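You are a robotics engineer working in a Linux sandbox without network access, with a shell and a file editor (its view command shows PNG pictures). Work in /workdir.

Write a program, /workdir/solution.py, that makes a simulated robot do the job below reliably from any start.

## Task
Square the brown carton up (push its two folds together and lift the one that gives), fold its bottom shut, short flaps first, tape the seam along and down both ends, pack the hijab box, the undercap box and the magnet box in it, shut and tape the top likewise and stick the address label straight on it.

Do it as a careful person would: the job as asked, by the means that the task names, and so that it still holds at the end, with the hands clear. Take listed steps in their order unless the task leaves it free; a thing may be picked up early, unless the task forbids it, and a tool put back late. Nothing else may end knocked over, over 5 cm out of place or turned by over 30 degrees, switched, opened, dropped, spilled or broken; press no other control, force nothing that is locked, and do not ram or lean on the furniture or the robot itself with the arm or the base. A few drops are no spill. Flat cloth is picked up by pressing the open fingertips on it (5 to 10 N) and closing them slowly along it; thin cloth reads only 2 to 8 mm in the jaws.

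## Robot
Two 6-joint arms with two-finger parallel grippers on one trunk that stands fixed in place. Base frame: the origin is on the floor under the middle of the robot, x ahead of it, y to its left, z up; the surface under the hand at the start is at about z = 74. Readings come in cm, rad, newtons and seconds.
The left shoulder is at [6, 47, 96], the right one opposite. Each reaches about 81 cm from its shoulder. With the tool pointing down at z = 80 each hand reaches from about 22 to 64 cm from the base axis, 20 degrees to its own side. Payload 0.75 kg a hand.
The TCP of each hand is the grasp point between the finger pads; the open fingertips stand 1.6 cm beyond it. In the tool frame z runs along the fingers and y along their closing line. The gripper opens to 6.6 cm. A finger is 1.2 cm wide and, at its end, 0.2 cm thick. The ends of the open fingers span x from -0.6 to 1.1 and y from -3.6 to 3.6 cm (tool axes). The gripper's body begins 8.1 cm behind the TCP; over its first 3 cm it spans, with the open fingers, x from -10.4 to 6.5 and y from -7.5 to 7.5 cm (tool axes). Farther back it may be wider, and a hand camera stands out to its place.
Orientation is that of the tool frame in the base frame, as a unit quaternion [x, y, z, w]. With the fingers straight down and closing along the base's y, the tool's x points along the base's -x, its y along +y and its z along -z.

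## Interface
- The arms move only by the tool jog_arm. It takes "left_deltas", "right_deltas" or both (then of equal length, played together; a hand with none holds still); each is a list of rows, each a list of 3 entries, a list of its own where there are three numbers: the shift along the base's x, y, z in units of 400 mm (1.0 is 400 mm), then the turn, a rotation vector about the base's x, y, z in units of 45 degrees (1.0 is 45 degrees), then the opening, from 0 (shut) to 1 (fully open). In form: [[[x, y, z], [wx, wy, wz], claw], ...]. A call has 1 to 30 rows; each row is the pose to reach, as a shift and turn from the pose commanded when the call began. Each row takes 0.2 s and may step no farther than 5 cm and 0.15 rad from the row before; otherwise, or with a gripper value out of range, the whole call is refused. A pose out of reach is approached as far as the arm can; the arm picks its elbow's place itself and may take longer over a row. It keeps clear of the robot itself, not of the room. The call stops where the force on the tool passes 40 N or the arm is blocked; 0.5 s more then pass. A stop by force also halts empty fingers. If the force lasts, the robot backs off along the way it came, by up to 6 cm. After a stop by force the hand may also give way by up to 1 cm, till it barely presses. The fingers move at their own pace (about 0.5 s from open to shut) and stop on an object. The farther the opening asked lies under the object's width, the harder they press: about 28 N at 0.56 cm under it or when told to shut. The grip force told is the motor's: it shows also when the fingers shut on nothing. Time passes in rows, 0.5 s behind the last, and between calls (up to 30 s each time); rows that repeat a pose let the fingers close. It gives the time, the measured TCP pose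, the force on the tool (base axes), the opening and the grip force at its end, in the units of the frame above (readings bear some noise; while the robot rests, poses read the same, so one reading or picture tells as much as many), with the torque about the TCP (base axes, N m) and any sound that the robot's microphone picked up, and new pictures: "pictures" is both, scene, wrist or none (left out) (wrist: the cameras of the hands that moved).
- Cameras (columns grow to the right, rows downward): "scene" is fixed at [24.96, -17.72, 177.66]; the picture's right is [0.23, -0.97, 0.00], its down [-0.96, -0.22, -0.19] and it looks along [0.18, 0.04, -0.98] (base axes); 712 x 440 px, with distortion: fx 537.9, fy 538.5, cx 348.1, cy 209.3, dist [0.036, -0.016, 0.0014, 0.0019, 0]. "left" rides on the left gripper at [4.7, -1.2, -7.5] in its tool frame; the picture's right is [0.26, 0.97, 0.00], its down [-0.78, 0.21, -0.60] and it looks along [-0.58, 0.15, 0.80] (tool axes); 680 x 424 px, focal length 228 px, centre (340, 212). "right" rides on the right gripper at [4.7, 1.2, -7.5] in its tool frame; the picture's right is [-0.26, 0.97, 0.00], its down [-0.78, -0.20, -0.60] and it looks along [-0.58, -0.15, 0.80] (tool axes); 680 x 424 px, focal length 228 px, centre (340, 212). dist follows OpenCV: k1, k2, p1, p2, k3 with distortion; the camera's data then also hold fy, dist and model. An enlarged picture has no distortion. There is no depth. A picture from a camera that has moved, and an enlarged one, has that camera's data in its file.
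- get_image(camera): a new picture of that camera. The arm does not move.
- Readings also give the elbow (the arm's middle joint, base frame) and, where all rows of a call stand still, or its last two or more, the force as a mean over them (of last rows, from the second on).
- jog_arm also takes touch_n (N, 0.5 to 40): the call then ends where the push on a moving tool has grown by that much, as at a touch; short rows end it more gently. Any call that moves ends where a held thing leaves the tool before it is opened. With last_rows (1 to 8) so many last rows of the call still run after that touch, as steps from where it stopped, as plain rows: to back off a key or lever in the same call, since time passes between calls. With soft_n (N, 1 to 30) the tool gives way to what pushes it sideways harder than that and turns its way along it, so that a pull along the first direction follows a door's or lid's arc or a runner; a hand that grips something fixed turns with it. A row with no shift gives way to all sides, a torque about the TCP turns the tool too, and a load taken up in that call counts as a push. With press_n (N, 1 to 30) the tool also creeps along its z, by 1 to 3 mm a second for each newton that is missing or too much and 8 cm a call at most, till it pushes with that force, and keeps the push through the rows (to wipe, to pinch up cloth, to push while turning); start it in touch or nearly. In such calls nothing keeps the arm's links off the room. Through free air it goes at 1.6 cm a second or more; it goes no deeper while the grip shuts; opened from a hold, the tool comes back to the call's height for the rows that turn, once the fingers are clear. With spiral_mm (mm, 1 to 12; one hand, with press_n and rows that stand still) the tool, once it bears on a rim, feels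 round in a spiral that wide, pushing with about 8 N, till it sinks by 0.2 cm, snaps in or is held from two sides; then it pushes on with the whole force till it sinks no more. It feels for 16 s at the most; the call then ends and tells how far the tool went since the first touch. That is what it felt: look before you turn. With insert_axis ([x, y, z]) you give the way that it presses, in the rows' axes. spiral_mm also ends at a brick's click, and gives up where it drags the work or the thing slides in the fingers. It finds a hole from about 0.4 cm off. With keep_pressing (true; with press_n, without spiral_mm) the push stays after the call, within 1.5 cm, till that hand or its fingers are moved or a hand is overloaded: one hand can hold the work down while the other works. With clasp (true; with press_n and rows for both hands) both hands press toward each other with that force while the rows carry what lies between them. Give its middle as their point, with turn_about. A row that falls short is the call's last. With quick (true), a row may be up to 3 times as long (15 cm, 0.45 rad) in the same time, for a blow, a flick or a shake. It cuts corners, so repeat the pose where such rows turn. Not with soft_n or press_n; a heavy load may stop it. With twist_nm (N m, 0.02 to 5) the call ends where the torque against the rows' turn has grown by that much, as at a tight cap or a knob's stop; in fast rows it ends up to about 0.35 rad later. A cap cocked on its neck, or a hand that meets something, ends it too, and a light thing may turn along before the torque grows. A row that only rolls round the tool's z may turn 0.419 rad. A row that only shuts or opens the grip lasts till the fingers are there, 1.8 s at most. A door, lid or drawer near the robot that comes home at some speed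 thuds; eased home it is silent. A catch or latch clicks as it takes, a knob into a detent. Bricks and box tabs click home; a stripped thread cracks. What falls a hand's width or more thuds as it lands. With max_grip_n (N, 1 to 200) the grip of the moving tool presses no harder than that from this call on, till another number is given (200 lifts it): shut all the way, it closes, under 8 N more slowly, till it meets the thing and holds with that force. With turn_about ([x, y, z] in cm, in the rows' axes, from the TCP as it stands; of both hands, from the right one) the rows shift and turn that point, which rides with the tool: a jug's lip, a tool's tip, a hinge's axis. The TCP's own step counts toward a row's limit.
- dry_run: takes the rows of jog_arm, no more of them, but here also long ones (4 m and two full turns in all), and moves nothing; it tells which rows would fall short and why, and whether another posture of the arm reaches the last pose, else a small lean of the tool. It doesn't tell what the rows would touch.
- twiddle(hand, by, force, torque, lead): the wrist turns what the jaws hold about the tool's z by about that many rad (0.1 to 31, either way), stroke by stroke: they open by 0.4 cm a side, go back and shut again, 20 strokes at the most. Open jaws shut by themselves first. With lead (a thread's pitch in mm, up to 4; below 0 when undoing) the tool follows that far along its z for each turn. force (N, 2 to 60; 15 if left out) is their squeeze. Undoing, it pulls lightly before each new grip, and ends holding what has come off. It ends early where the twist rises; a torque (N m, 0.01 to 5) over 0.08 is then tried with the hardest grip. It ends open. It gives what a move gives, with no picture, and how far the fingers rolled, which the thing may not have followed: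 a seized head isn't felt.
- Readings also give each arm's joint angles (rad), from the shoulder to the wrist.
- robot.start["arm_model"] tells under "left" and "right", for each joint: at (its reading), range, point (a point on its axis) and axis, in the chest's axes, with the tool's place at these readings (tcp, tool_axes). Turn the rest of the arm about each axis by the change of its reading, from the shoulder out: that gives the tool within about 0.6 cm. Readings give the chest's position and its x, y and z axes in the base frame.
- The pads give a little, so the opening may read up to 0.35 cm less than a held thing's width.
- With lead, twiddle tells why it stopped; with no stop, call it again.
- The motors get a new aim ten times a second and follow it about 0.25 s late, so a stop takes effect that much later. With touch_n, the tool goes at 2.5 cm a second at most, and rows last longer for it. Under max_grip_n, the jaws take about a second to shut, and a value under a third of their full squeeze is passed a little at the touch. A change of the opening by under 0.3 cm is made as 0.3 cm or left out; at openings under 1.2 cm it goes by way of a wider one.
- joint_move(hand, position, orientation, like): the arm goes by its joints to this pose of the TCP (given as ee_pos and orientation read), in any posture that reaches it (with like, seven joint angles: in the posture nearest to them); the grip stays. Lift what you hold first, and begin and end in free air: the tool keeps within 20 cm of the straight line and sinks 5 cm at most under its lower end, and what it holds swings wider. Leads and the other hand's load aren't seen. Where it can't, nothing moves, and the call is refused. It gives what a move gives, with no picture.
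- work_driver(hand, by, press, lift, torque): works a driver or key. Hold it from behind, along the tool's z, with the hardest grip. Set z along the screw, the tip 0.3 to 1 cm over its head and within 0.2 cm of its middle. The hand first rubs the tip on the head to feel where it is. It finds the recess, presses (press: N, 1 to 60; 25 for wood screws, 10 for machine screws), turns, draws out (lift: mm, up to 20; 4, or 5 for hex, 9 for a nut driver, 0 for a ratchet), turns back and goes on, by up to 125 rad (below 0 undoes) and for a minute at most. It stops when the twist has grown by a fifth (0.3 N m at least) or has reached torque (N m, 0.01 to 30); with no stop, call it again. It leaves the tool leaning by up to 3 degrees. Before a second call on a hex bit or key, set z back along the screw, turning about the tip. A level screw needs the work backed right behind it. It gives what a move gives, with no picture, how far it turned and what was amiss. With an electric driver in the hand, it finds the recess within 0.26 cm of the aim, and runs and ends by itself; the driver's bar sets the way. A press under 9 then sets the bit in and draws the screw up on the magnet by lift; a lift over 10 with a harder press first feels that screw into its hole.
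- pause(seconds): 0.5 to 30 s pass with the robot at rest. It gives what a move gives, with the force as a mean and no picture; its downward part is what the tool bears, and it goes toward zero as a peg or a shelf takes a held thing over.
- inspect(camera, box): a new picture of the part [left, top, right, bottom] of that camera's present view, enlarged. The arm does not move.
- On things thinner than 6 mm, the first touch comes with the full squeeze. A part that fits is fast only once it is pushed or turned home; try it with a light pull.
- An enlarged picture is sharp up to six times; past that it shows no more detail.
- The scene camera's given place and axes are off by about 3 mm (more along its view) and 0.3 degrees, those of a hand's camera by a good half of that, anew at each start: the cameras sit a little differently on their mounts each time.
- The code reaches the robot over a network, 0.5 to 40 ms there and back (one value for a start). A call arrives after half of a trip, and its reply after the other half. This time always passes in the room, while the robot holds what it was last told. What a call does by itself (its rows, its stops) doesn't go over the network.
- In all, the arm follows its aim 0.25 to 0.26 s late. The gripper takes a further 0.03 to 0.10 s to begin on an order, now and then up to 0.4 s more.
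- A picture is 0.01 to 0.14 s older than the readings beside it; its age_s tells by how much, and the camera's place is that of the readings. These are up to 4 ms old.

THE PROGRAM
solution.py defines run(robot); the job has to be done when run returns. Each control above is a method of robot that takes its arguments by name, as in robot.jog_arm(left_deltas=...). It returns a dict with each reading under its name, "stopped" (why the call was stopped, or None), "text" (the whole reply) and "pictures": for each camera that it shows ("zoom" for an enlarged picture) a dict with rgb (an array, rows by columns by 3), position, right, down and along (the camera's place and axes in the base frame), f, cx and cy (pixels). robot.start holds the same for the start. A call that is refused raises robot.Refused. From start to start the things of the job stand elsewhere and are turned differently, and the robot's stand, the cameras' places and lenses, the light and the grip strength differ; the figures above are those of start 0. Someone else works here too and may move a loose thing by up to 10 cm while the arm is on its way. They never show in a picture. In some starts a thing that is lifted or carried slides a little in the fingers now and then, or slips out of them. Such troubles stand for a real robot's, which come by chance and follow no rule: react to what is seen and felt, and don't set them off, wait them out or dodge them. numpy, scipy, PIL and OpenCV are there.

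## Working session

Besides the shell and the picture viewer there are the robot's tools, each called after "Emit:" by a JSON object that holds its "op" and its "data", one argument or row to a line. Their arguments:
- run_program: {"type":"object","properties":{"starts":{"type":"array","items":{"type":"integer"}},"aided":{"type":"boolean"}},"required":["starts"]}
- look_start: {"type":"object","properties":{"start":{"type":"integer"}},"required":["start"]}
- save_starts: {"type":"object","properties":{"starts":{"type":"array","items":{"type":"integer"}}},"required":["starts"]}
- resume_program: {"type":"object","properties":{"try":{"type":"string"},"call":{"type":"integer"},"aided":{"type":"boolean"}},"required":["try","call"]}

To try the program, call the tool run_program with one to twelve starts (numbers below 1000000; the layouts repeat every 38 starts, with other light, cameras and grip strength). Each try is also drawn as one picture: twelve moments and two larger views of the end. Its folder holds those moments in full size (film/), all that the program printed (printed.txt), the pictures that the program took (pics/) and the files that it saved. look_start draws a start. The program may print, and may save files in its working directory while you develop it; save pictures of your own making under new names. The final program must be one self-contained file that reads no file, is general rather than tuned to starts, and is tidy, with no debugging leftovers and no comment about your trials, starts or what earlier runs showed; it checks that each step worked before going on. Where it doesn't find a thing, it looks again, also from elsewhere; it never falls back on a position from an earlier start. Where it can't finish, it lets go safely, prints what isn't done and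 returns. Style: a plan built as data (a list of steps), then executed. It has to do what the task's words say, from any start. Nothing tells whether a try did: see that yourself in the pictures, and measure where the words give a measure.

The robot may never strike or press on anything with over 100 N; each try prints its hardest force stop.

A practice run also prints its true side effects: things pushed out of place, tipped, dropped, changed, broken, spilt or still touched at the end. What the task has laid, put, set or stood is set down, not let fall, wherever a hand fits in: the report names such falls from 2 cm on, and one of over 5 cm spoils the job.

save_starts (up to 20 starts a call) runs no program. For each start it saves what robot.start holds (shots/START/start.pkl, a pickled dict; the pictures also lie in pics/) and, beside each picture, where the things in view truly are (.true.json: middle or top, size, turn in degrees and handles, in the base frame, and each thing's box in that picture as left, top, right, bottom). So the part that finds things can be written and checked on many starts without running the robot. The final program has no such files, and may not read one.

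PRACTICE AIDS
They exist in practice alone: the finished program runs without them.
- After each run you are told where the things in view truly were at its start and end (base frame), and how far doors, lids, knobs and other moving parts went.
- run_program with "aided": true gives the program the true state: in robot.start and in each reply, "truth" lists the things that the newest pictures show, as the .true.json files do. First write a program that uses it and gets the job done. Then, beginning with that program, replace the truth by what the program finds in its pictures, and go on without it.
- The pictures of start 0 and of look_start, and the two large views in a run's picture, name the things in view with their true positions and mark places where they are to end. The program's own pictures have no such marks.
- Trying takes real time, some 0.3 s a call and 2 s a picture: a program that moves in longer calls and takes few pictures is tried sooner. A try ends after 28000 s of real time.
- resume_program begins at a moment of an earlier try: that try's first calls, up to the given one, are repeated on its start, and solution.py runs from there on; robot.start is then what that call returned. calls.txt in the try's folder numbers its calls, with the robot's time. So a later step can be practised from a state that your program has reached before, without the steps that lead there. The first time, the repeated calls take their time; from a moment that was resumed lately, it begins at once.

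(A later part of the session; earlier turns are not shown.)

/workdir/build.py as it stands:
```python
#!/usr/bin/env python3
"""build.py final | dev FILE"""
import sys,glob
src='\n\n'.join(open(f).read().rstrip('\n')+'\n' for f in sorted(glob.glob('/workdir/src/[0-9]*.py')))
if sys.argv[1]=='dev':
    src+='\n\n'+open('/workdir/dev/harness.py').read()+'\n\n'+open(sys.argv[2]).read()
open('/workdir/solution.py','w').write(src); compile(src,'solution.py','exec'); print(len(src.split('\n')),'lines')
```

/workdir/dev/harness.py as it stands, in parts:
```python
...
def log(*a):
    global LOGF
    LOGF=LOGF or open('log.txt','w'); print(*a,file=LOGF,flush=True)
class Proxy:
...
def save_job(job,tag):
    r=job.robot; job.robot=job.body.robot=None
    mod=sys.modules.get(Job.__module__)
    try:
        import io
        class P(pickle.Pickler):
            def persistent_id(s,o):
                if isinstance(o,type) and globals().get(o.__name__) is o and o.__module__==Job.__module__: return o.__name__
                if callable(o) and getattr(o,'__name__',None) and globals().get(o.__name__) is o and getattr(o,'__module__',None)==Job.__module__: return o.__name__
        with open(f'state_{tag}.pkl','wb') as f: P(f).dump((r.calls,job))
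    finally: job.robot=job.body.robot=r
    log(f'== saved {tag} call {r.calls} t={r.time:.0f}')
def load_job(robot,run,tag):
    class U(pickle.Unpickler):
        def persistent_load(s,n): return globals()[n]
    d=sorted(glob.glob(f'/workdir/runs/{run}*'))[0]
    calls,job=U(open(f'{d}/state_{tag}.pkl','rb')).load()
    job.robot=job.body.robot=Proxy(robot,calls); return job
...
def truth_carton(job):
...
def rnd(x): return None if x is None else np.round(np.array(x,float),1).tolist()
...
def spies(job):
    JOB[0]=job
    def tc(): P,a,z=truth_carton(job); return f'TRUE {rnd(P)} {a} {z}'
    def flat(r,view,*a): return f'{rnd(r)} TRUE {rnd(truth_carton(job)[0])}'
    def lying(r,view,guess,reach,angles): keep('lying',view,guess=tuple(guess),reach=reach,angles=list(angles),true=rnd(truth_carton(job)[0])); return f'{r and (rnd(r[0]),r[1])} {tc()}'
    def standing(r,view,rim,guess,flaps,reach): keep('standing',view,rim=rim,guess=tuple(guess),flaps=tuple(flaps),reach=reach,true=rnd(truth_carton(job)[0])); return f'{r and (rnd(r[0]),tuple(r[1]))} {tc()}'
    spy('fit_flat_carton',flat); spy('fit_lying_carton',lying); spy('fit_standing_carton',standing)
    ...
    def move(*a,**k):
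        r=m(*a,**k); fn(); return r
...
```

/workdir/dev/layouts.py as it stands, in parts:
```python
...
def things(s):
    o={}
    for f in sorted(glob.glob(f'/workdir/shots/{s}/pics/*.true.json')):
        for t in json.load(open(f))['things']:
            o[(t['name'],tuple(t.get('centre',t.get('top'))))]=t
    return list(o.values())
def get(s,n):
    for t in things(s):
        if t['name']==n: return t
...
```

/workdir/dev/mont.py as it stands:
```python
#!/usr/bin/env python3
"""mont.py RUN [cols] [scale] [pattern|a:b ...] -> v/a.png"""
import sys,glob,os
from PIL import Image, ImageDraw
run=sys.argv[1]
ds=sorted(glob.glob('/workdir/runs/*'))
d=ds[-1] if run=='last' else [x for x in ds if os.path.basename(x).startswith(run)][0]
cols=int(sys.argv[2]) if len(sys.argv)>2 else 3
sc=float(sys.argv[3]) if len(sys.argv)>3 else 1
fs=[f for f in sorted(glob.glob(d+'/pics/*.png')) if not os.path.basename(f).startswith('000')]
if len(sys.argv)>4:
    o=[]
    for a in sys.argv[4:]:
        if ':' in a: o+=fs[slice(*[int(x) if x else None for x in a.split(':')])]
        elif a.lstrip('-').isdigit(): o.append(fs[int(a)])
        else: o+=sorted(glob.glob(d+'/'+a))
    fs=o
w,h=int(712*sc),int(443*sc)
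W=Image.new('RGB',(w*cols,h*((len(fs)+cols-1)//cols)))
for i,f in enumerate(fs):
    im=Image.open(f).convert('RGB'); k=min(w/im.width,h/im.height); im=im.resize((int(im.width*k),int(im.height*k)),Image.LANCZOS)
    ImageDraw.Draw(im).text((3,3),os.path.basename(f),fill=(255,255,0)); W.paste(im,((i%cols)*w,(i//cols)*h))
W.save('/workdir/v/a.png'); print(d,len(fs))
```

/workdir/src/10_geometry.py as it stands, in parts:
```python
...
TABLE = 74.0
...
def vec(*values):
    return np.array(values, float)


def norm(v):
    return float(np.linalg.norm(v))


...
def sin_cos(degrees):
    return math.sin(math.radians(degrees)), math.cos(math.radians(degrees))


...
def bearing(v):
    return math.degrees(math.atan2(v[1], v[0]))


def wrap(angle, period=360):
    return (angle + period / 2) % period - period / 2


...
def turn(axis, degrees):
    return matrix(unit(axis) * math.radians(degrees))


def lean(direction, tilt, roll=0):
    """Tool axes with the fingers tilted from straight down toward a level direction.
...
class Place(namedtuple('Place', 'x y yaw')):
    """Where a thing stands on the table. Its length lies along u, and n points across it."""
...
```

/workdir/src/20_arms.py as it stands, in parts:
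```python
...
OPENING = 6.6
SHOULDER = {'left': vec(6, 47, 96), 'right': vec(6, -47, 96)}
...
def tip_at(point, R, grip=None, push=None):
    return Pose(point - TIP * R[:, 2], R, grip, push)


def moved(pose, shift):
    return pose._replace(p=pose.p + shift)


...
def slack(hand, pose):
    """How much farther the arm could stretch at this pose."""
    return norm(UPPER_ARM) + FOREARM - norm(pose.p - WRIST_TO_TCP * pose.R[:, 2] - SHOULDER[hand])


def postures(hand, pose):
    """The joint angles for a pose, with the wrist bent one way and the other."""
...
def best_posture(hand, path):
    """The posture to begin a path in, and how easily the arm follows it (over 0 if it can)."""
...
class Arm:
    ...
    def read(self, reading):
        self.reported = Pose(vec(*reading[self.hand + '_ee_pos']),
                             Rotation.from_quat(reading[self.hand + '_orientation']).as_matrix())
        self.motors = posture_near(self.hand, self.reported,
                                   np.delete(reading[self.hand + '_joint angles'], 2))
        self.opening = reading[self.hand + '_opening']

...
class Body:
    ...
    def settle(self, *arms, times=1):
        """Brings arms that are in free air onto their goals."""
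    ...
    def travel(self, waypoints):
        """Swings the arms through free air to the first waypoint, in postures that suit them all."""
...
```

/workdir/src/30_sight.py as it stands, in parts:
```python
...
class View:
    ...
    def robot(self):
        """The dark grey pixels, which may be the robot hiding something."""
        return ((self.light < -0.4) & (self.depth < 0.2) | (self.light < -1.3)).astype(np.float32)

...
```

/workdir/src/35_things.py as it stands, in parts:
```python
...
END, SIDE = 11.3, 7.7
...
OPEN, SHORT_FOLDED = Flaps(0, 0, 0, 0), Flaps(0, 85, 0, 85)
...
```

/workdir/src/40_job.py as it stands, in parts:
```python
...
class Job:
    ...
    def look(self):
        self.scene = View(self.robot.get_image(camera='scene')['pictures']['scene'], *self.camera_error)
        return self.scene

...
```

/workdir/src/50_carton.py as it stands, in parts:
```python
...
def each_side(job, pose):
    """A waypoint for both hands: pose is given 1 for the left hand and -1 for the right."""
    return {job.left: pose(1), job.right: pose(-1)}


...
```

```bash
cd /workdir; ./lg | cut -c1-330; python dev/mont.py last 4 0.6
```

```text
/workdir/runs/078_start22
Place(x=np.float64(40.38459793438189), y=np.float64(-8.569497905549602), yaw=np.float64(-54.99999999999999)) {'fbf': -1, 'rbf': 82, 'rw': 88, 'lbf': 75, 'ftf': 1} Place(x=np.float64(40.495999999999995), y=np.float64(-8.836), yaw=n
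>> fold_long_flaps call 126 t=238
128 [40.4, -8.6, -55.0] {'bbf': -1, 'fbf': -1, 'bw': 92, 'rbf': 82, 'lbf': 75, 'rw': 88, 'lw': 88, 'btf': 1, 'ftf': 1, 'ltf': 0} F [-2.51  3.44  2.07] [-5.25 -8.01  1.59]
130 [40.4, -8.6, -55.0] {'bbf': -1, 'fbf': -1, 'bw': 92, 'rbf': 82, 'lbf': 75, 'rw': 88, 'lw': 88, 'ftf': 1, 'btf': 1, 'ltf': 0} F [-2.57  4.04  3.32] [ -0.36  -1.28 -10.24]
132 [40.4, -8.6, -55.0] {'bbf': -1, 'fbf': -1, 'bw': 92, 'rbf': 82, 'lbf': 75, 'rw': 88, 'lw': 88, 'btf': 1, 'ftf': 1, 'ltf': 0} F [-2.88  4.11  2.55] [  2.21   2.32 -14.82]
134 [40.3, -8.6, -55.0] {'bbf': -1, 'fbf': -1, 'bw': 92, 'rbf': 82, 'lbf': 75, 'rw': 88, 'lw': 88, 'btf': 1, 'ftf': 1, 'ltf': 0} F [-3.89  6.18  3.93] [  3.28   3.74 -18.34]
136 [40.3, -9.0, -58.0] {'fbf': 11, 'bbf': 11, 'bw': 90, 'rbf': 82, 'lbf': 75, 'rw': 90, 'lw': 90, 'ftf': 0, 'btf': 2, 'ltf': 0} F [-1.59 11.3   7.77] [  2.71   4.98 -20.47]
138 [41.1, -8.2, -59.0] {'fbf': 11, 'bbf': 11, 'bw': 90, 'rbf': 82, 'lbf': 76, 'rw': 90, 'lw': 90, 'ftf': -4, 'btf': 7, 'ltf': 0} F [-0.94 14.46 11.61] [  2.65   5.23 -18.52]
140 [41.1, -8.2, -59.0] {'fbf': 12, 'bbf': 11, 'rbf': 82, 'bw': 90, 'lbf': 76, 'rw': 90, 'lw': 90, 'ftf': -4, 'btf': 7, 'ltf': 0} F [-0.75 17.44 12.9 ] [  2.33   4.9  -17.83]
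   !! call 141 stopped in row 1 (left hand): the arm was blocked (hand on something outside); the commanded pose is now the measured one 
Traceback (most recent call last):
  File "solution.py", line 1844, in steps
    try: f(job)
         ~^^^^^
  File "solution.py", line 1566, in fold_long_flaps
    body.move([pushing(waypoint, forces)], speed=1.5)
    ~~~~~~~~~^^^^^^^^^^^^^^^^^^^^^^^^^^^^^^^^^^^^^^^^
  File "solution.py", line 1852, in move
    r=m(*a,**k); fn(); return r
  File "solution.py", line 412, in move
    raise Trouble(f'the arm stopped ({why})')
<run_path>.Trouble: the arm stopped (stopped in row 1 (left hand): the arm was blocked (hand on something outside); the commanded pose is now the measured one)

/workdir/runs/078_start22 9
```

View /workdir/v/a.png

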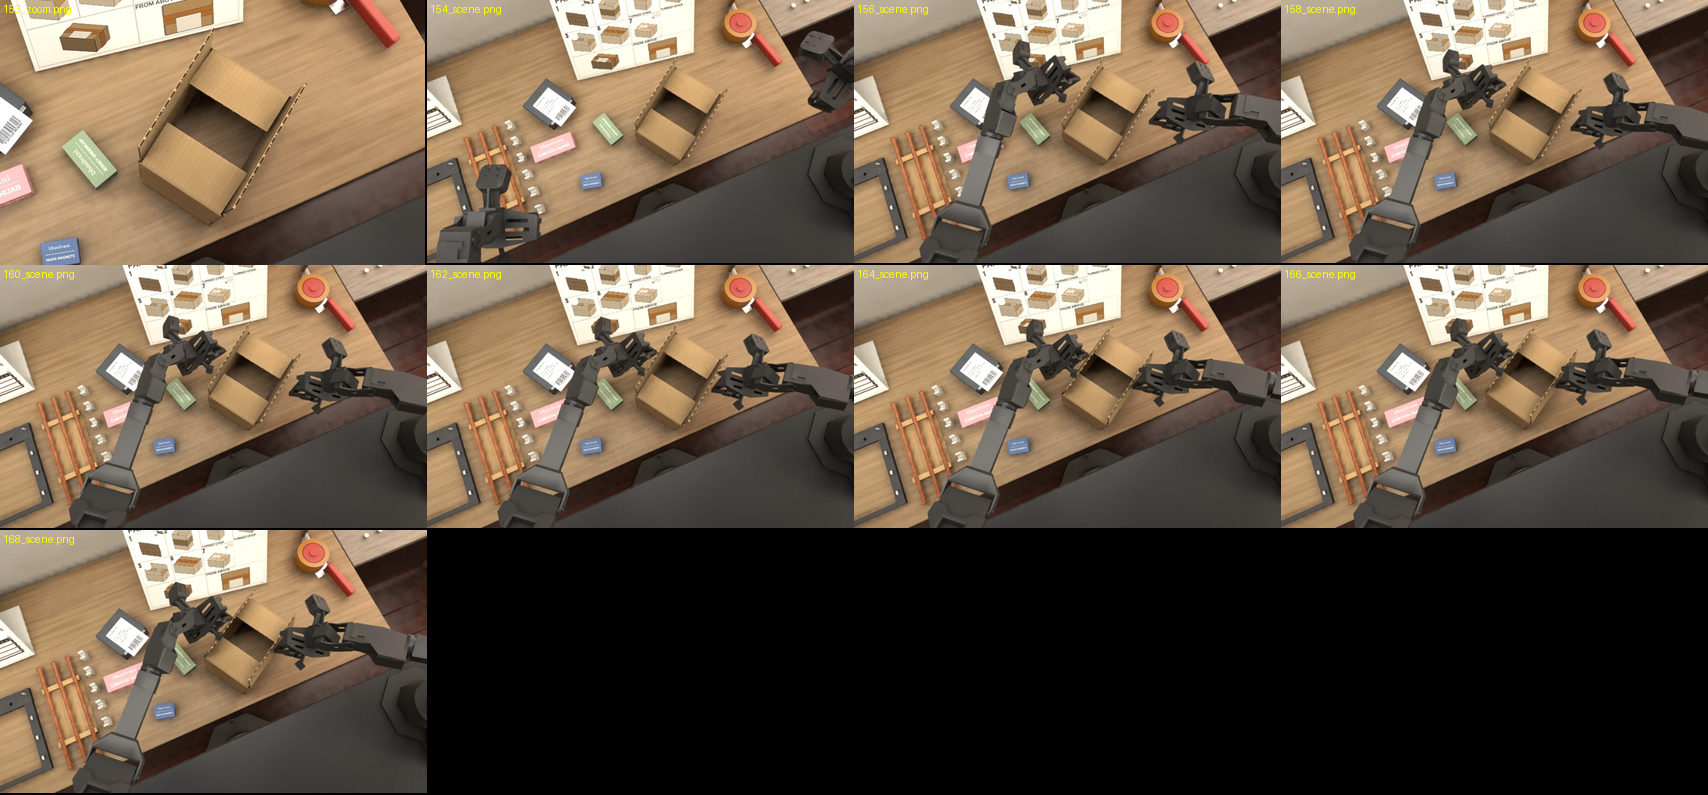

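```bash
cd /workdir; python - <<'E'
import re
s=open('dev/harness.py').read()
s=s.replace("    r=job.robot; job.robot=job.body.robot=None\n","    r=job.robot; job.robot=job.body.robot=None; wm=job.body.__dict__.pop('move',None)\n")
s=s.replace("    finally: job.robot=job.body.robot=r\n","    finally:\n        job.robot=job.body.robot=r\n        if wm: job.body.move=wm\n")
open('dev/harness.py','w').write(s)
E
cat > dev/r4.py <<'E'
def run(robot):
    job=load_job(robot,'077','115'); spies(job); job.flaps=OPEN
    body, place, hinge = job.body, job.carton, job.rim - 0.35
    def fn():
        job.look(); P,ang,z=truth_carton(job)
        log(job.robot.calls,round(job.robot.time),rnd(P),{k:v for k,v in ang.items() if k in('lbf','rbf')},[round(a.opening,2) for a in body.arms],[round(a.place()[2]-TABLE-hinge,2) for a in body.arms])
    def at(inward, up, push_in=0, push_down=0, grip=1.0):
        def pose(side):
            way = side * place.u
            R = turn(np.cross(way, Z), 8 * (side > 0)) @ lean(place.n, 20)
            return tip_at(place.at(0, 3, hinge + up) + (inward - END + 0.2) * way, R, grip,
                          push_in * way - push_down * Z)
        return each_side(job, pose)
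    body.travel([at(-7, 10), at(1.4, -2.8)])
    body.move([at(-7, 6)])
    body.settle(job.left, job.right)
    body.move([at(-4.5, 5.7), at(-3.4, 5.5, 2), at(-1, 4.5, 2, 2), at(1, 2.7, 1, 3),
               at(1.6, 0.5, 0, 3), at(1.4, -2.8, 0, 3)], speed=1.5)
    for wait in (1,10,30,120):
        spans = {arm: min(OPENING, 0.55 + (TABLE + hinge + 0.4 - arm.place()[2])
                          * math.tan(math.radians(180 - 133))) for arm in body.arms}
        body.move([{arm: at(span / 2 - 0.2, -2.8, 0, 2, 1 + (span / OPENING - 1) * share)[arm]
                    for arm, span in spans.items()} for share in (0.3, 0.6, 1)], hold=4, may_stop=True)
        log('held',wait); fn()
        for k in range(max(1,wait//30)): body.wait(min(wait,30))
        fn()
        body.move([at(1.2, -2.8)], hold=2, may_stop=True)
        body.move([at(1.2, 3.5)], speed=2); log('free'); fn(); body.wait(10); fn()
        body.move([at(1.6, 0.5, 0, 3), at(1.4, -2.8, 0, 3)], speed=1.5)
E
python build.py dev dev/r4.py
```

```text
1891 lines
```

Emit:
{"op": "resume_program", "data": {
  "try": "077_start22",
  "call": 115,
  "aided": true
}}

```text
start 22: the program ran to its end; ended at 450 s after 47 calls; force stops 0; side effects: swap carton left bottom is still touched; swap carton right bottom is still touched; picture: runs/079_start22/film.png
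truly, at the start (base frame, cm): brown carton middle [38.6, -7.2, 74.2], turned -85.0 degrees; hijab box middle [48.9, 30.0, 75.9], turned -92.0 degrees; brown carton inside top [34.2, -7.5, 81.8], turned -85.0 degrees; undercap box middle [47.6, 11.6, 75.7], turned 17.0 degrees; magnet box middle [34.1, 22.8, 75.3], turned -104.0 degrees; address label middle [60.0, 24.3, 81.5], turned -60.0 degrees; rung bracket middle [38.3, 40.5, 76.1], turned -90.0 degrees; brown carton left bottom flap middle [29.9, -4.4, 74.8], turned to 0.0 degrees (shut 90.0, open 0.0); brown carton front bottom flap middle [29.8, -7.9, 74.2], turned to 0.0 degrees (shut 90.0, open 0.0); rung bracket middle [44.1, 40.5, 76.1], turned -86.0 degrees; brown carton left wall middle [38.4, -3.7, 74.8], turned to 2.0 degrees (shut 90.0, open 0.0); rung bracket middle [32.5, 40.5, 76.1], turned -94.0 degrees; rung bracket middle [49.9, 40.5, 76.1], turned -94.0 degrees; brown carton back bottom flap middle [31.0, -22.8, 75.1], turned to 0.0 degrees (shut 90.0, open 0.0); brown carton back wall middle [39.9, -22.1, 75.1], turned to 178.0 degrees (shut 90.0, open 0.0); rung middle [46.5, 45.7, 75.9], turned 0.0 degrees
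truly, at the end (base frame, cm): brown carton middle [34.4, -12.9, 86.6], turned -55.0 degrees; hijab box middle [48.9, 30.0, 75.9], turned -92.0 degrees; brown carton inside top [40.7, -8.5, 91.1], turned -55.0 degrees; undercap box middle [47.6, 11.6, 75.7], turned 17.0 degrees; magnet box middle [34.1, 22.8, 75.3], turned -104.0 degrees; address label middle [60.0, 24.3, 81.5], turned -60.0 degrees; brown carton right bottom flap middle [45.5, -15.2, 89.1], turned to 125.7 degrees (shut 90.0, open 0.0); brown carton left bottom flap middle [36.2, -2.3, 89.6], turned to 117.5 degrees (shut 90.0, open 0.0); brown carton right wall middle [47.3, -17.7, 86.6], turned to 88.8 degrees (shut 90.0, open 0.0); brown carton left wall middle [34.3, 0.5, 86.6], turned to 88.8 degrees (shut 90.0, open 0.0); brown carton back wall middle [47.1, -4.3, 86.6], turned to 91.2 degrees (shut 90.0, open 0.0); brown carton back bottom flap middle [47.2, -4.2, 95.5], turned to -1.1 degrees (shut 90.0, open 0.0); brown carton left top flap middle [34.3, 0.5, 78.2], turned to -0.0 degrees (shut 90.0, open 0.0); brown carton right top flap middle [47.2, -17.7, 78.2], turned to 0.0 degrees (shut 90.0, open 0.0); brown carton front bottom flap middle [34.4, -13.0, 95.5], turned to -1.1 degrees (shut 90.0, open 0.0); brown carton back top flap middle [47.1, -4.3, 77.8], turned to 1.0 degrees (shut 90.0, open 0.0)
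truly, parts that move: brown carton left bottom flap turns from 90 (shut) to 0 (open) degrees: 0 at the start, 0 to 125.1 on the way, 117.5 at the end; brown carton front bottom flap turns from 90 (shut) to 0 (open) degrees: 0 at the start, -1.3 to 1.3 on the way, -1.1 at the end; brown carton left wall turns from 90 (shut) to 0 (open) degrees: 2 at the start, 2 to 135 on the way, 88.8 at the end; brown carton back bottom flap turns from 90 (shut) to 0 (open) degrees: 0 at the start, -1.4 to 0 on the way, -1.1 at the end; brown carton back wall turns from 90 (shut) to 0 (open) degrees: 178 at the start, 45 to 178 on the way, 91.2 at the end; brown carton right bottom flap turns from 90 (shut) to 0 (open) degrees: -0 at the start, -0 to 137.8 on the way, 125.7 at the end; brown carton left top flap turns from 90 (shut) to 0 (open) degrees: 0 at the start, 0 to 0 on the way, -0 at the end; brown carton back top flap turns from 90 (shut) to 0 (open) degrees: 0 at the start, 0 to 1.6 on the way, 1 at the end
```

```bash
cd /workdir; ./lg | cut -c1-330
```

```text
/workdir/runs/079_start22
held 1
121 219 [40.4, -8.5, -54.0] {'rbf': 138, 'lbf': 124} [3.98, 3.29] [np.float64(-2.78), np.float64(-2.7)]
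123 221 [40.4, -8.5, -54.0] {'rbf': 138, 'lbf': 124} [3.98, 3.29] [np.float64(-2.78), np.float64(-2.72)]
free
126 223 [40.5, -8.6, -54.0] {'lbf': 70, 'rbf': 78} [6.57, 6.59] [np.float64(2.97), np.float64(3.25)]
128 234 [40.5, -8.6, -54.0] {'lbf': 70, 'rbf': 78} [6.57, 6.59] [np.float64(3.41), np.float64(3.8)]
held 10
131 238 [40.5, -8.6, -54.0] {'rbf': 134, 'lbf': 125} [3.77, 3.65] [np.float64(-2.71), np.float64(-2.67)]
133 249 [40.5, -8.6, -54.0] {'rbf': 135, 'lbf': 125} [3.77, 3.63] [np.float64(-2.72), np.float64(-2.78)]
free
136 251 [40.6, -8.7, -54.0] {'rbf': 80, 'lbf': 75} [6.57, 6.59] [np.float64(3.08), np.float64(3.26)]
138 262 [40.6, -8.7, -54.0] {'rbf': 80, 'lbf': 75} [6.57, 6.59] [np.float64(3.52), np.float64(3.74)]
held 30
141 266 [40.5, -8.6, -54.0] {'rbf': 133, 'lbf': 123} [3.98, 3.77] [np.float64(-2.63), np.float64(-2.75)]
143 296 [40.5, -8.6, -54.0] {'rbf': 135, 'lbf': 123} [3.99, 3.72] [np.float64(-2.71), np.float64(-2.85)]
free
146 299 [40.6, -8.6, -54.0] {'rbf': 80, 'lbf': 75} [6.59, 6.59] [np.float64(3.26), np.float64(3.29)]
148 310 [40.6, -8.6, -54.0] {'rbf': 80, 'lbf': 75} [6.59, 6.59] [np.float64(3.77), np.float64(3.78)]
held 120
151 313 [40.5, -8.5, -54.0] {'rbf': 134, 'lbf': 123} [3.92, 3.88] [np.float64(-2.61), np.float64(-2.85)]
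156 435 [40.6, -8.5, -54.0] {'rbf': 135, 'lbf': 124} [3.92, 3.84] [np.float64(-2.71), np.float64(-3.0)]
free
159 438 [40.7, -8.6, -55.0] {'lbf': 75, 'rbf': 81} [6.59, 6.59] [np.float64(2.82), np.float64(3.3)]
161 448 [40.7, -8.6, -55.0] {'lbf': 75, 'rbf': 81} [6.59, 6.59] [np.float64(3.25), np.float64(3.76)]
```

```bash
cd /workdir; cat dev/load.py; cat dev/t25.py; cat > dev/t26.py <<'E'
from load import *
for s in range(38):
    T=things(s); row=f'{s:2d} '
    for n in ('brown carton','hijab box','undercap box','magnet box','address label'):
        t=T.get(n)
        if not t: row+=' '*26; continue
        c=vec(*t['centre']); d=c-SHOULDER['left']
        row+=f"| {c[0]:4.0f} {c[1]:4.0f} {t['yaw']:5.0f}"+(f" r{norm(d[:2]):3.0f} a{wrap(t['yaw']-bearing(d),180):4.0f} " if 'box' in n else ' ')
    b=[t['centre'] for k,t in T.items() if 'bracket' in k]
    print(row,rnd(b[0]) if b else '')
E
cd dev; python t26.py
```

```text
import glob,pickle,json,sys
import numpy as np
np.set_printoptions(precision=2, suppress=True, linewidth=160)
for _f in sorted(glob.glob('/workdir/src/[0-9]*.py')): exec(compile(open(_f).read(),_f,'exec'))
from PIL import Image
sys.path.insert(0,'/workdir/dev')
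from layouts import get,things
def start(s): return pickle.load(open(f'/workdir/shots/{s}/start.pkl','rb'))
def pic(f):
    c=json.load(open(f[:-4]+'.json')); c['rgb']=np.array(Image.open(f).convert('RGB')); return c
def draw(im,view,faces,place,col=(0,255,255),k=1):
    p,_=outline(faces,place.local(view.eye),300)
    for u,v in view.project(place.world(p))*k:
        if 0<=u<im.shape[1]-1 and 0<=v<im.shape[0]-1: im[int(v+.5),int(u+.5)]=col
def sheet(ims,cols,size=None,f='/workdir/v/a.png'):
    size=size or ims[0].shape[1::-1]; ims=[cv2.resize(i if i.ndim==3 else np.dstack([i]*3),size,interpolation=cv2.INTER_AREA) for i in ims]
    ims+=[0*ims[0]]*(-len(ims)%cols); Image.fromarray(np.vstack([np.hstack(ims[i:i+cols]) for i in range(0,len(ims),cols)])).save(f)
def log(*a): print(*a)
def tucked():
    o={}
    for d in sorted(glob.glob('/workdir/runs/06[79]*')+glob.glob('/workdir/runs/070*')):
        o[int(d.split('start')[1])]=sorted(glob.glob(d+'/pics/*scene.png'))[1]
    return o
def ortho(v,pts): return np.dstack([v.sample(v.rgb[...,k].astype(np.float32),pts) for k in range(3)]).astype(np.uint8)[::-1,::-1]
from load import *
class J: left='left'; right='right'; room=Room(); flaps=OPEN
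def ease(ws): return {h:best_posture(h,[w[h] for w in ws])[1] for h in ws[0]}
def crease(j,P):
    hinge=j.rim-.35
    def at(inward,up):
        def pose(side):
            way=side*P.u; R=turn(np.cross(way,Z),8*(side>0))@lean(P.n,20); return tip_at(P.at(0,3,hinge+up)+(inward-END+.2)*way,R)
        return each_side(j,pose)
    return [at(-7,10),at(1.4,-2.8)]
f=lambda d:' '.join(f'{v:5.2f}' for v in d.values())
if __name__=='__main__':
  for P in[Place(40,-6.5,-52),Place(40,-4,-52),Place(40,-2,-52),Place(38,-4,-52),Place(42.5,-4,-52),Place(40,-4,-58),Place(42.5,-4,-58),Place(42.5,-4,-64),Place(40,-9,-52)]:
    j=J(); j.carton=P; o=f'{tuple(P)}'
    for j.rim in(BOTTOM_UP,UPRIGHT):
        o+=' | cr '+f(ease(crease(j,P)))+' long '+f(ease([on_long_flaps(j,a) for a in(-20,0,45,90)]))+f" gun {best_posture('right',seam_path(P,j.rim+.2))[1]:5.2f} hold {best_posture('left',holding_paths(P,j.rim+.2))[1]:5.2f}"
    o+=' | flip '+f(ease([clasp(j,P,11.6,180,20,gap=3)]+[clasp(j,P,17.5,r,20,10) for r in range(180,-1,-10)]+[clasp(j,P,5,0,20,gap=3),clasp(j,P,23,0,20,gap=5)]))+' set '+f(ease([clasp(j,P,13,90,8,20,gap=3),clasp(j,P,31,90,8,20,gap=5)]))
    print(o)Traceback (most recent call last):
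  File "/workdir/dev/t26.py", line 5, in <module>
    t=T.get(n)
      ^^^^^
AttributeError: 'list' object has no attribute 'get'
```

```bash
cd /workdir/dev; cat layouts.py | head -30; cat > t26.py <<'E'
from load import *
for s in range(38):
    T={t['name']:t for t in things(s)}; row=f'{s:2d} '
    for n in ('brown carton','hijab box','undercap box','magnet box','address label'):
        t=T.get(n)
        if not t: row+='|'+' '*(25 if 'box' in n else 15); continue
        c=vec(*t['centre']); d=c-SHOULDER['left']
        row+=f"|{c[0]:3.0f} {c[1]:4.0f} {t['yaw']:5.0f}"+(f" r{norm(d[:2]):3.0f} a{wrap(t['yaw']-bearing(d),180):4.0f} " if 'box' in n else ' ')
    b=[t['centre'] for k,t in T.items() if 'bracket' in k]
    print(row,round(b[0][1]) if b else '')
E
python t26.py
```

```text
import json,glob,pickle,numpy as np,cv2,math
def things(s):
    o={}
    for f in sorted(glob.glob(f'/workdir/shots/{s}/pics/*.true.json')):
        for t in json.load(open(f))['things']:
            o[(t['name'],tuple(t.get('centre',t.get('top'))))]=t
    return list(o.values())
def get(s,n):
    for t in things(s):
        if t['name']==n: return t
if __name__=='__main__':
    k=2.1; W,H=int(125*k),int(75*k)
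    im=np.full((H*7,W*6,3),255,np.uint8)
    names=set()
    for s in range(38):
        ox,oy=(s%6)*W,(s//6)*H
        P=lambda x,y:(int(ox+(55-y)*k),int(oy+(88-x)*k))
        cv2.rectangle(im,(ox,oy),(ox+W,oy+H),(0,0,0),1); cv2.putText(im,str(s),(ox+3,oy+12),0,.45,(0,0,0))
        cv2.line(im,P(26,55),P(26,-70),(200,200,200)); cv2.line(im,P(20,0),P(80,0),(220,220,220))
        for t in things(s):
            names.add(t['name'])
            if 'size' not in t or 'centre' not in t: continue
            c=np.array(t['centre'][:2]); a=math.radians(t.get('yaw',0)); u=np.array([math.cos(a),math.sin(a)]); n=np.array([-u[1],u[0]]); sx,sy=t['size'][:2]
            col={'hijab box':(180,120,255),'undercap box':(0,160,0),'magnet box':(255,0,0),'address label':(0,0,0),'tape gun':(0,0,255)}.get(t['name'],(150,150,150))
            if t['name']=='brown carton': c=c+7.5*u; sx,sy=37,25.3; col=(0,110,180)
            cv2.polylines(im,[np.array([P(*(c+u*sx/2*i+n*sy/2*j)) for i,j in((1,1),(1,-1),(-1,-1),(-1,1))])],True,col,1,cv2.LINE_AA)
    cv2.imwrite('/workdir/v/a.png',im); print(names)
 0 | 46  -25   -86 | 48   -4     1 r 67 a  51 | 34    6   -29 r 50 a  26 | 34   19    44 r 40 a  89 | 56   13  -126  26
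 1 | 48   -6   -75 | 52   13  -165 r 58 a  51 | 57   26  -105 r 55 a -83 | 38   27   -15 r 37 a  17 | 69   20   -93  40
 2 | 37  -14   -84 | 52    6     5 r 62 a  47 | 35   27    76 r 35 a -70 | 38   14   115 r 46 a -19 | 53   20  -111  36
 3 | 44  -16   -90 | 33    5    -3 r 49 a  54 | 52    2   -29 r 65 a  15 | 30   23   153 r 34 a  18 | 56   14   -90  30
 4 | 46   -7   -78 | 39   20   -77 r 43 a -38 | 56   15  -165 r 59 a  47 | 44   34    28 r 40 a  47 | 55   31   -94  40
 5 |               | 34   12   -94 r 45 a -42 | 34   26   -97 r 35 a -60 | 55   19   121 r 56 a -29 | 66   15   -83  36
 6 | 44  -18   -94 | 42    1     2 r 58 a  54 | 35    8     3 r 48 a  56 | 36   24  -159 r 38 a  59 | 52   20   -80  
 7 | 36  -13   -75 | 47    6     2 r 57 a  47 | 31   15  -136 r 40 a -84 | 43   21   -15 r 45 a  19 | 59   21   -55  36
 8 | 46  -12  -109 | 36    6     5 r 51 a  58 | 42   20   155 r 45 a  11 | 31   25   -58 r 33 a -17 | 58   21   -95  36
 9 | 44  -10   -90 | 40   25    -7 r 41 a  26 | 36   17    -3 r 43 a  42 | 49    5  -105 r 61 a -61 | 56   19   -90  36
10 | 39  -12   -86 | 44   14  -120 r 50 a -79 | 31   14    18 r 42 a  71 | 39   28   109 r 38 a -41 | 57   13   -98  36
11 | 42   -7   -58 | 44   22   -99 r 46 a -65 | 33   17    25 r 40 a  73 | 39   38   -69 r 34 a -54 | 64   26  -115  46
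12 | 43  -14  -113 | 36   10    24 r 48 a  76 | 37   24   -94 r 38 a -58 | 55    6   -96 r 64 a -56 | 51   20   -63  36
13 | 39  -13   -82 | 45    9   178 r 55 a  42 | 38   19    -1 r 42 a  40 | 33    6    95 r 49 a -28 | 53   24   -79  36
14 | 50  -20   -71 | 42    0   173 r 59 a  46 | 30   17   100 r 38 a -28 | 41   16    84 r 47 a -55 | 60    1   -82  26
15 |               | 44    5     1 r 57 a  49 | 63    6   146 r 70 a   2 | 48   26   -59 r 47 a -33 | 61   19   -90  36
16 | 44  -25   -90 | 42   -8     8 r 65 a  65 | 36    7    -3 r 50 a  50 | 43   17   164 r 47 a  23 | 56    9   -90  26
17 | 38   -8   -91 | 35    8   177 r 49 a  50 | 33   17     1 r 40 a  48 | 56   26    68 r 54 a -89 | 54   12   -80  36
18 | 45  -11  -105 | 42    6    -5 r 55 a  44 | 40   18  -147 r 45 a  73 | 40   30   -60 r 38 a -33 | 61   11   -65  40
19 | 37  -12   -87 | 38    8    11 r 51 a  61 | 34   21  -162 r 39 a  61 | 46   20   -59 r 48 a -25 | 56   15   -87  36
20 | 48  -13   -94 | 38    8     2 r 50 a  53 | 50    5   -98 r 61 a -54 | 37   28   108 r 37 a -40 | 56   19   -90  36
21 | 48  -11   -87 | 49    6    -7 r 59 a  36 | 31   24   -89 r 35 a -46 | 44   26  -117 r 44 a -88 | 58   22   -73  36
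22 | 39   -7   -85 | 49   30   -92 r 46 a -70 | 48   12    17 r 55 a  57 | 34   23  -104 r 37 a -63 | 60   24   -60  40
23 | 45  -19   -74 | 36    5     0 r 52 a  55 | 31   21   -99 r 36 a -53 | 41   15  -166 r 47 a  57 | 64   10   -90  30
24 | 51  -21   -86 | 47   -2   -10 r 64 a  40 | 33   -1     8 r 55 a  69 | 34    8  -114 r 48 a -60 | 54   11   -67  26
25 | 34  -24   -82 | 49    2   -79 r 62 a -32 | 36    3     0 r 53 a  56 | 34   -6     8 r 60 a  70 | 58   12   -89  26
26 | 49   -8   -80 | 61   11  -174 r 66 a  39 | 44   12   -58 r 52 a -16 | 48   27    30 r 47 a  55 | 63   30  -126  40
27 |               | 40    8  -157 r 52 a  72 | 45   19  -177 r 48 a  39 | 34   27   177 r 34 a  32 | 64   13  -100  36
28 | 42  -12   -60 | 40    7   -11 r 53 a  38 | 36   16    -8 r 43 a  37 | 32   28   133 r 32 a -12 | 54   22   -58  36
29 |               | 47   16  -173 r 51 a  44 | 60   32   159 r 56 a  -5 | 43   29   136 r 41 a -18 | 65   17   -92  40
30 | 40  -10   -80 | 43   11  -144 r 52 a  81 | 31   24   -91 r 34 a -49 | 47   27     4 r 46 a  30 | 63   16  -124  36
31 |               | 54    0  -172 r 67 a  52 | 38   15     5 r 45 a  50 | 42    3   175 r 57 a  45 | 57   16  -119  30
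32 | 33  -23   -85 | 43    3   176 r 57 a  46 | 36   14    10 r 45 a  58 | 46   15   -86 r 52 a -47 | 58   12   -64  30
33 | 44  -10   -90 | 36    6   179 r 51 a  52 | 36   17    -3 r 43 a  42 | 48    5    88 r 59 a -47 | 56   19   -90  36
34 | 47  -12  -128 | 43   10   -21 r 52 a  24 | 34   22  -133 r 37 a  90 | 45   25    35 r 45 a  64 | 59   21  -124  36
35 | 39  -21   -79 | 40    1   -87 r 57 a -33 | 46   15  -104 r 51 a -66 | 33   14   136 r 43 a   7 | 56    1   -97  26
36 |               | 33   -2  -128 r 56 a -67 | 50    9   -29 r 58 a  12 | 42   20    91 r 45 a -52 | 63    7   -80  30
37 | 44  -30  -102 | 40   -1    91 r 59 a -34 | 33   12   -27 r 44 a  25 | 52   20    -4 r 53 a  26 | 54    2   -71  26
```

```bash
cd /workdir/dev; cat > t27.py <<'E'
from t25 import *
def cl(P,side,up,roll,t0,t1,skew,gap=0,sgn=1):
    way,(sin,cos)=side*P.u,sin_cos(roll)
    a=(t0 if cos<0 else t1)*cos+skew*sin
    R=turn(-P.u,sgn*roll)@lean(way,90-a)
    return tip_at(P.at(up=up)-(END+.05+gap)*way,R,.6)
for P in[Place(40,-6.5,-52),Place(40,-4,-52),Place(38,-4,-52),Place(42.5,-4,-52),Place(40,-4,-58)]:
  for sgn in(1,-1):
    o=f'{tuple(P)} sgn {sgn}'
    for h,side in(('left',1),('right',-1)):
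        res=[]
        for t0,t1,sk in itertools.product((0,10,20,30),(20,30),(-40,-30,-20,-10,0,10,20,30,40)):
            path=[moved(cl(P,side,11.6,180,t0,t1,sk,5,sgn),16*Z),cl(P,side,11.6,180,t0,t1,sk,0,sgn)]+[cl(P,side,17.5,r,t0,t1,sk,0,sgn) for r in range(180,-1,-20)]+[cl(P,side,5,0,t0,t1,sk,0,sgn),cl(P,side,21,0,t0,t1,sk,5,sgn)]
            res.append((round(best_posture(h,path)[1],2),t0,t1,sk))
        res.sort(reverse=True); o+=f'\n   {h} '+' '.join(f'{a:.2f}:{b},{c},{d}' for a,b,c,d in res[:8])
    print(o)
E
time python t27.py
```

```text
(40, -6.5, -52) sgn 1
   left 0.01:30,30,20 0.01:30,30,10 0.01:30,30,0 0.01:30,30,-10 0.01:30,30,-20 0.01:30,30,-30 0.01:30,30,-40 0.01:30,20,40
   right -0.15:0,30,-20 -0.15:0,30,-30 -0.15:0,30,-40 -0.15:0,20,-10 -0.15:0,20,-20 -0.15:0,20,-30 -0.15:0,20,-40 -0.18:10,30,-20
(40, -6.5, -52) sgn -1
   left -0.05:20,30,40 -0.05:20,30,30 -0.05:10,30,40 -0.05:10,30,30 -0.05:10,30,20 -0.05:10,30,10 -0.05:0,30,40 -0.05:0,30,30
   right -0.23:30,30,40 -0.23:30,30,30 -0.23:30,20,40 -0.23:30,20,30 -0.24:30,30,20 -0.24:30,20,20 -0.25:20,30,40 -0.25:20,30,30
(40, -4, -52) sgn 1
   left -0.02:30,30,30 -0.02:30,30,20 -0.02:30,30,10 -0.02:30,30,0 -0.02:30,30,-10 -0.02:30,30,-20 -0.02:30,30,-30 -0.02:30,30,-40
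   right -0.20:0,30,-30 -0.20:0,30,-40 -0.20:0,20,-10 -0.20:0,20,-20 -0.20:0,20,-30 -0.20:0,20,-40 -0.21:0,30,-20 -0.23:10,30,-20
(40, -4, -52) sgn -1
   left -0.09:20,30,40 -0.09:20,30,30 -0.09:10,30,40 -0.09:10,30,30 -0.09:10,30,20 -0.09:10,30,10 -0.09:0,30,40 -0.09:0,30,30
   right -0.24:10,30,40 -0.24:10,30,30 -0.24:10,30,20 -0.24:10,30,10 -0.24:10,30,0 -0.24:10,20,40 -0.24:10,20,30 -0.24:10,20,20
(38, -4, -52) sgn 1
   left 0.03:30,30,30 0.03:30,30,20 0.03:30,30,10 0.03:30,30,0 0.03:30,30,-10 0.03:30,30,-20 0.03:30,30,-30 0.03:30,30,-40
   right -0.03:0,30,-20 -0.03:0,30,-30 -0.03:0,30,-40 -0.03:0,20,-10 -0.03:0,20,-20 -0.03:0,20,-30 -0.03:0,20,-40 -0.04:10,30,-20
(38, -4, -52) sgn -1
   left -0.08:30,30,40 -0.08:20,30,40 -0.08:20,30,30 -0.08:20,30,20 -0.08:10,30,40 -0.08:10,30,30 -0.08:10,30,20 -0.08:10,30,10
   right -0.15:30,30,40 -0.15:30,30,30 -0.15:30,20,40 -0.15:30,20,30 -0.17:20,30,40 -0.17:20,30,30 -0.17:20,30,20 -0.17:20,30,10
(42.5, -4, -52) sgn 1
   left -0.09:30,30,40 -0.09:30,30,30 -0.09:30,30,20 -0.09:30,30,10 -0.09:30,30,0 -0.09:30,30,-10 -0.09:30,30,-20 -0.09:30,30,-30
   right -0.44:0,30,-30 -0.44:0,30,-40 -0.44:0,20,-10 -0.44:0,20,-20 -0.44:0,20,-30 -0.44:0,20,-40 -0.45:0,30,-20 -0.48:10,30,-20
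(42.5, -4, -52) sgn -1
   left -0.12:10,30,40 -0.12:10,30,30 -0.12:10,30,20 -0.12:0,30,40 -0.12:0,30,30 -0.12:0,30,20 -0.12:0,30,10 -0.12:0,30,0
   right -0.44:0,30,40 -0.44:0,30,30 -0.44:0,30,20 -0.44:0,30,10 -0.44:0,30,0 -0.44:0,20,40 -0.44:0,20,30 -0.44:0,20,20
(40, -4, -58) sgn 1
   left -0.14:10,30,40 -0.14:10,30,30 -0.14:10,30,20 -0.14:0,30,40 -0.14:0,30,30 -0.14:0,30,20 -0.14:0,30,10 -0.14:0,30,0
   right 0.11:10,30,-30 0.11:10,30,-40 0.10:10,30,-20 0.08:20,30,-20 0.08:20,30,-30 0.08:20,30,-40 0.05:20,20,-10 0.05:20,20,-20
(40, -4, -58) sgn -1
   left -0.14:20,30,40 -0.14:20,30,30 -0.14:20,30,20 -0.14:20,30,10 -0.14:20,30,0 -0.14:20,30,-10 -0.14:20,30,-20 -0.14:20,30,-30
   right -0.05:30,30,40 -0.05:30,20,40 -0.06:30,30,30 -0.06:30,20,30 -0.08:20,30,40 -0.08:20,30,30 -0.08:20,30,20 -0.08:20,20,40
real	0m18.125s
user	0m18.216s
sys	0m0.074s
```

```bash
cd /workdir/dev; cat > t28.py <<'E'
from t25 import *
def cl(P,side,up,roll,a,gap=0):
    way=side*P.u
    return tip_at(P.at(up=up)-(END+.05+gap)*way,turn(-P.u,roll)@lean(way,90-a),.6)
for P in[Place(40,-4,-52),Place(39,-5,-58),Place(38,-8,-75)]:
  for h,side in(('left',1),('right',-1)):
    print(tuple(P),h)
    for up,roll,a,gap in((27,180,-20,5),(11.6,180,-20,2),(17.5,135,-14,0),(17.5,90,0,0),(17.5,45,14,0),(5,0,25,2),(21,0,25,5)):
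        p=cl(P,side,up,roll,a,gap); q=postures(h,p)
        print(f'   {up:4} {roll:4} slack {slack(h,p):5.1f}',q[0],q[1][3:])
E
python t28.py
```

```text
(40, -4, -52) left
     27  180 slack  32.8 [ 1.09 -0.16  2.39 -2.6   0.34 -0.45] [ 0.54 -0.34  2.69]
   11.6  180 slack  32.6 [ 1.07  0.41  2.38 -2.94  0.87 -0.07] [ 0.2  -0.87  3.07]
   17.5  135 slack  30.6 [ 1.19  0.36  2.3  -2.59  0.98 -1.04] [ 0.55 -0.98  2.1 ]
   17.5   90 slack  31.7 [ 1.07  0.47  2.34 -2.97  1.25 -1.62] [ 0.17 -1.25  1.52]
   17.5   45 slack  31.8 [ 0.94  0.34  2.35  2.97  0.95 -2.27] [-0.17 -0.95  0.88]
      5    0 slack  31.0 [ 1.07  0.6   2.32 -2.96  0.91  3.1 ] [ 0.19 -0.91 -0.05]
     21    0 slack  33.7 [ 1.09 -0.03  2.42 -2.72  0.41  2.83] [ 0.42 -0.41 -0.31]
(40, -4, -52) right
     27  180 slack   1.0 [0.24 0.98 0.56 1.2  1.97 1.45] [-1.94 -1.97 -1.7 ]
   11.6  180 slack   3.4 [0.29 1.09 0.87 1.1  1.76 1.07] [-2.04 -1.76 -2.07]
   17.5  135 slack   7.4 [0.29 0.9  1.19 1.32 1.65 0.22] [-1.82 -1.65 -2.92]
   17.5   90 slack   3.5 [ 0.3   1.11  0.88  1.42  1.9  -0.45] [-1.72 -1.9   2.69]
   17.5   45 slack   0.4 [ 0.34  1.27  0.44  1.31  2.03 -1.01] [-1.83 -2.03  2.13]
      5    0 slack   3.2 [ 0.3   1.19  0.85  1.02  1.67 -2.14] [-2.12 -1.67  1.  ]
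     21    0 slack   2.0 [ 0.26  0.98  0.72  1.06  1.88 -1.87] [-2.08 -1.88  1.28]
(39, -5, -58) left
     27  180 slack  32.7 [ 1.   -0.16  2.38  3.09  0.3   0.05] [-0.05 -0.3  -3.1 ]
   11.6  180 slack  32.5 [1.   0.41 2.37 3.12 0.87 0.01] [-0.02 -0.87 -3.13]
   17.5  135 slack  31.1 [ 1.12  0.36  2.32 -2.8   0.96 -0.95] [ 0.35 -0.96  2.19]
   17.5   90 slack  31.6 [ 1.    0.48  2.34  3.13  1.25 -1.57] [-0.02 -1.25  1.58]
   17.5   45 slack  31.0 [ 0.87  0.36  2.32  2.76  0.96 -2.17] [-0.38 -0.96  0.97]
      5    0 slack  30.9 [ 1.    0.6   2.31  3.12  0.91 -3.14] [-0.02 -0.91  0.  ]
     21    0 slack  33.7 [ 1.   -0.02  2.42  3.1   0.39 -3.11] [-0.04 -0.39  0.03]
(39, -5, -58) right
     27  180 slack   5.6 [0.21 0.72 1.07 1.14 1.82 1.24] [-2.   -1.82 -1.9 ]
   11.6  180 slack   7.9 [0.26 0.92 1.23 1.12 1.62 0.93] [-2.02 -1.62 -2.21]
   17.5  135 slack  11.9 [0.26 0.76 1.47 1.36 1.56 0.1 ] [-1.78 -1.56 -3.04]
   17.5   90 slack   8.0 [ 0.27  0.94  1.24  1.4   1.8  -0.63] [-1.74 -1.8   2.51]
   17.5   45 slack   4.8 [ 0.3   0.99  1.    1.22  1.88 -1.28] [-1.92 -1.88  1.86]
      5    0 slack   7.6 [ 0.27  1.02  1.21  1.06  1.51 -2.28] [-2.08 -1.51  0.86]
     21    0 slack   6.7 [ 0.22  0.75  1.15  1.04  1.72 -2.02] [-2.1  -1.72  1.13]
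(38, -8, -75) left
     27  180 slack  28.3 [ 0.72 -0.01  2.21  1.91  0.59  0.95] [-1.23 -0.59 -2.19]
   11.6  180 slack  28.1 [0.77 0.48 2.21 2.44 0.85 0.31] [-0.7  -0.85 -2.83]
   17.5  135 slack  28.7 [ 0.89  0.4   2.23  2.83  0.9  -0.65] [-0.31 -0.9   2.49]
   17.5   90 slack  27.3 [ 0.78  0.53  2.18  2.57  1.2  -1.34] [-0.57 -1.2   1.8 ]
   17.5   45 slack  25.1 [ 0.7   0.47  2.09  2.18  1.01 -1.86] [-0.96 -1.01  1.28]
      5    0 slack  26.7 [ 0.78  0.65  2.15  2.48  0.85 -2.91] [-0.66 -0.85  0.23]
     21    0 slack  29.1 [ 0.73  0.1   2.25  2.01  0.58 -2.35] [-1.13 -0.58  0.79]
(38, -8, -75) right
     27  180 slack  17.1 [0.09 0.32 1.74 1.18 1.55 1.05] [-1.96 -1.55 -2.09]
   11.6  180 slack  19.3 [0.16 0.64 1.84 1.27 1.36 0.68] [-1.87 -1.36 -2.46]
   17.5  135 slack  23.2 [ 0.18  0.5   2.01  1.55  1.38 -0.16] [-1.6  -1.38  2.98]
   17.5   90 slack  19.2 [ 0.18  0.67  1.83  1.5   1.62 -0.94] [-1.64 -1.62  2.2 ]
   17.5   45 slack  15.8 [ 0.2   0.66  1.67  1.28  1.62 -1.56] [-1.86 -1.62  1.58]
      5    0 slack  18.7 [ 0.18  0.77  1.81  1.26  1.25 -2.55] [-1.88 -1.25  0.6 ]
     21    0 slack  18.3 [ 0.1   0.39  1.79  1.13  1.44 -2.19] [-2.02 -1.44  0.95]
```

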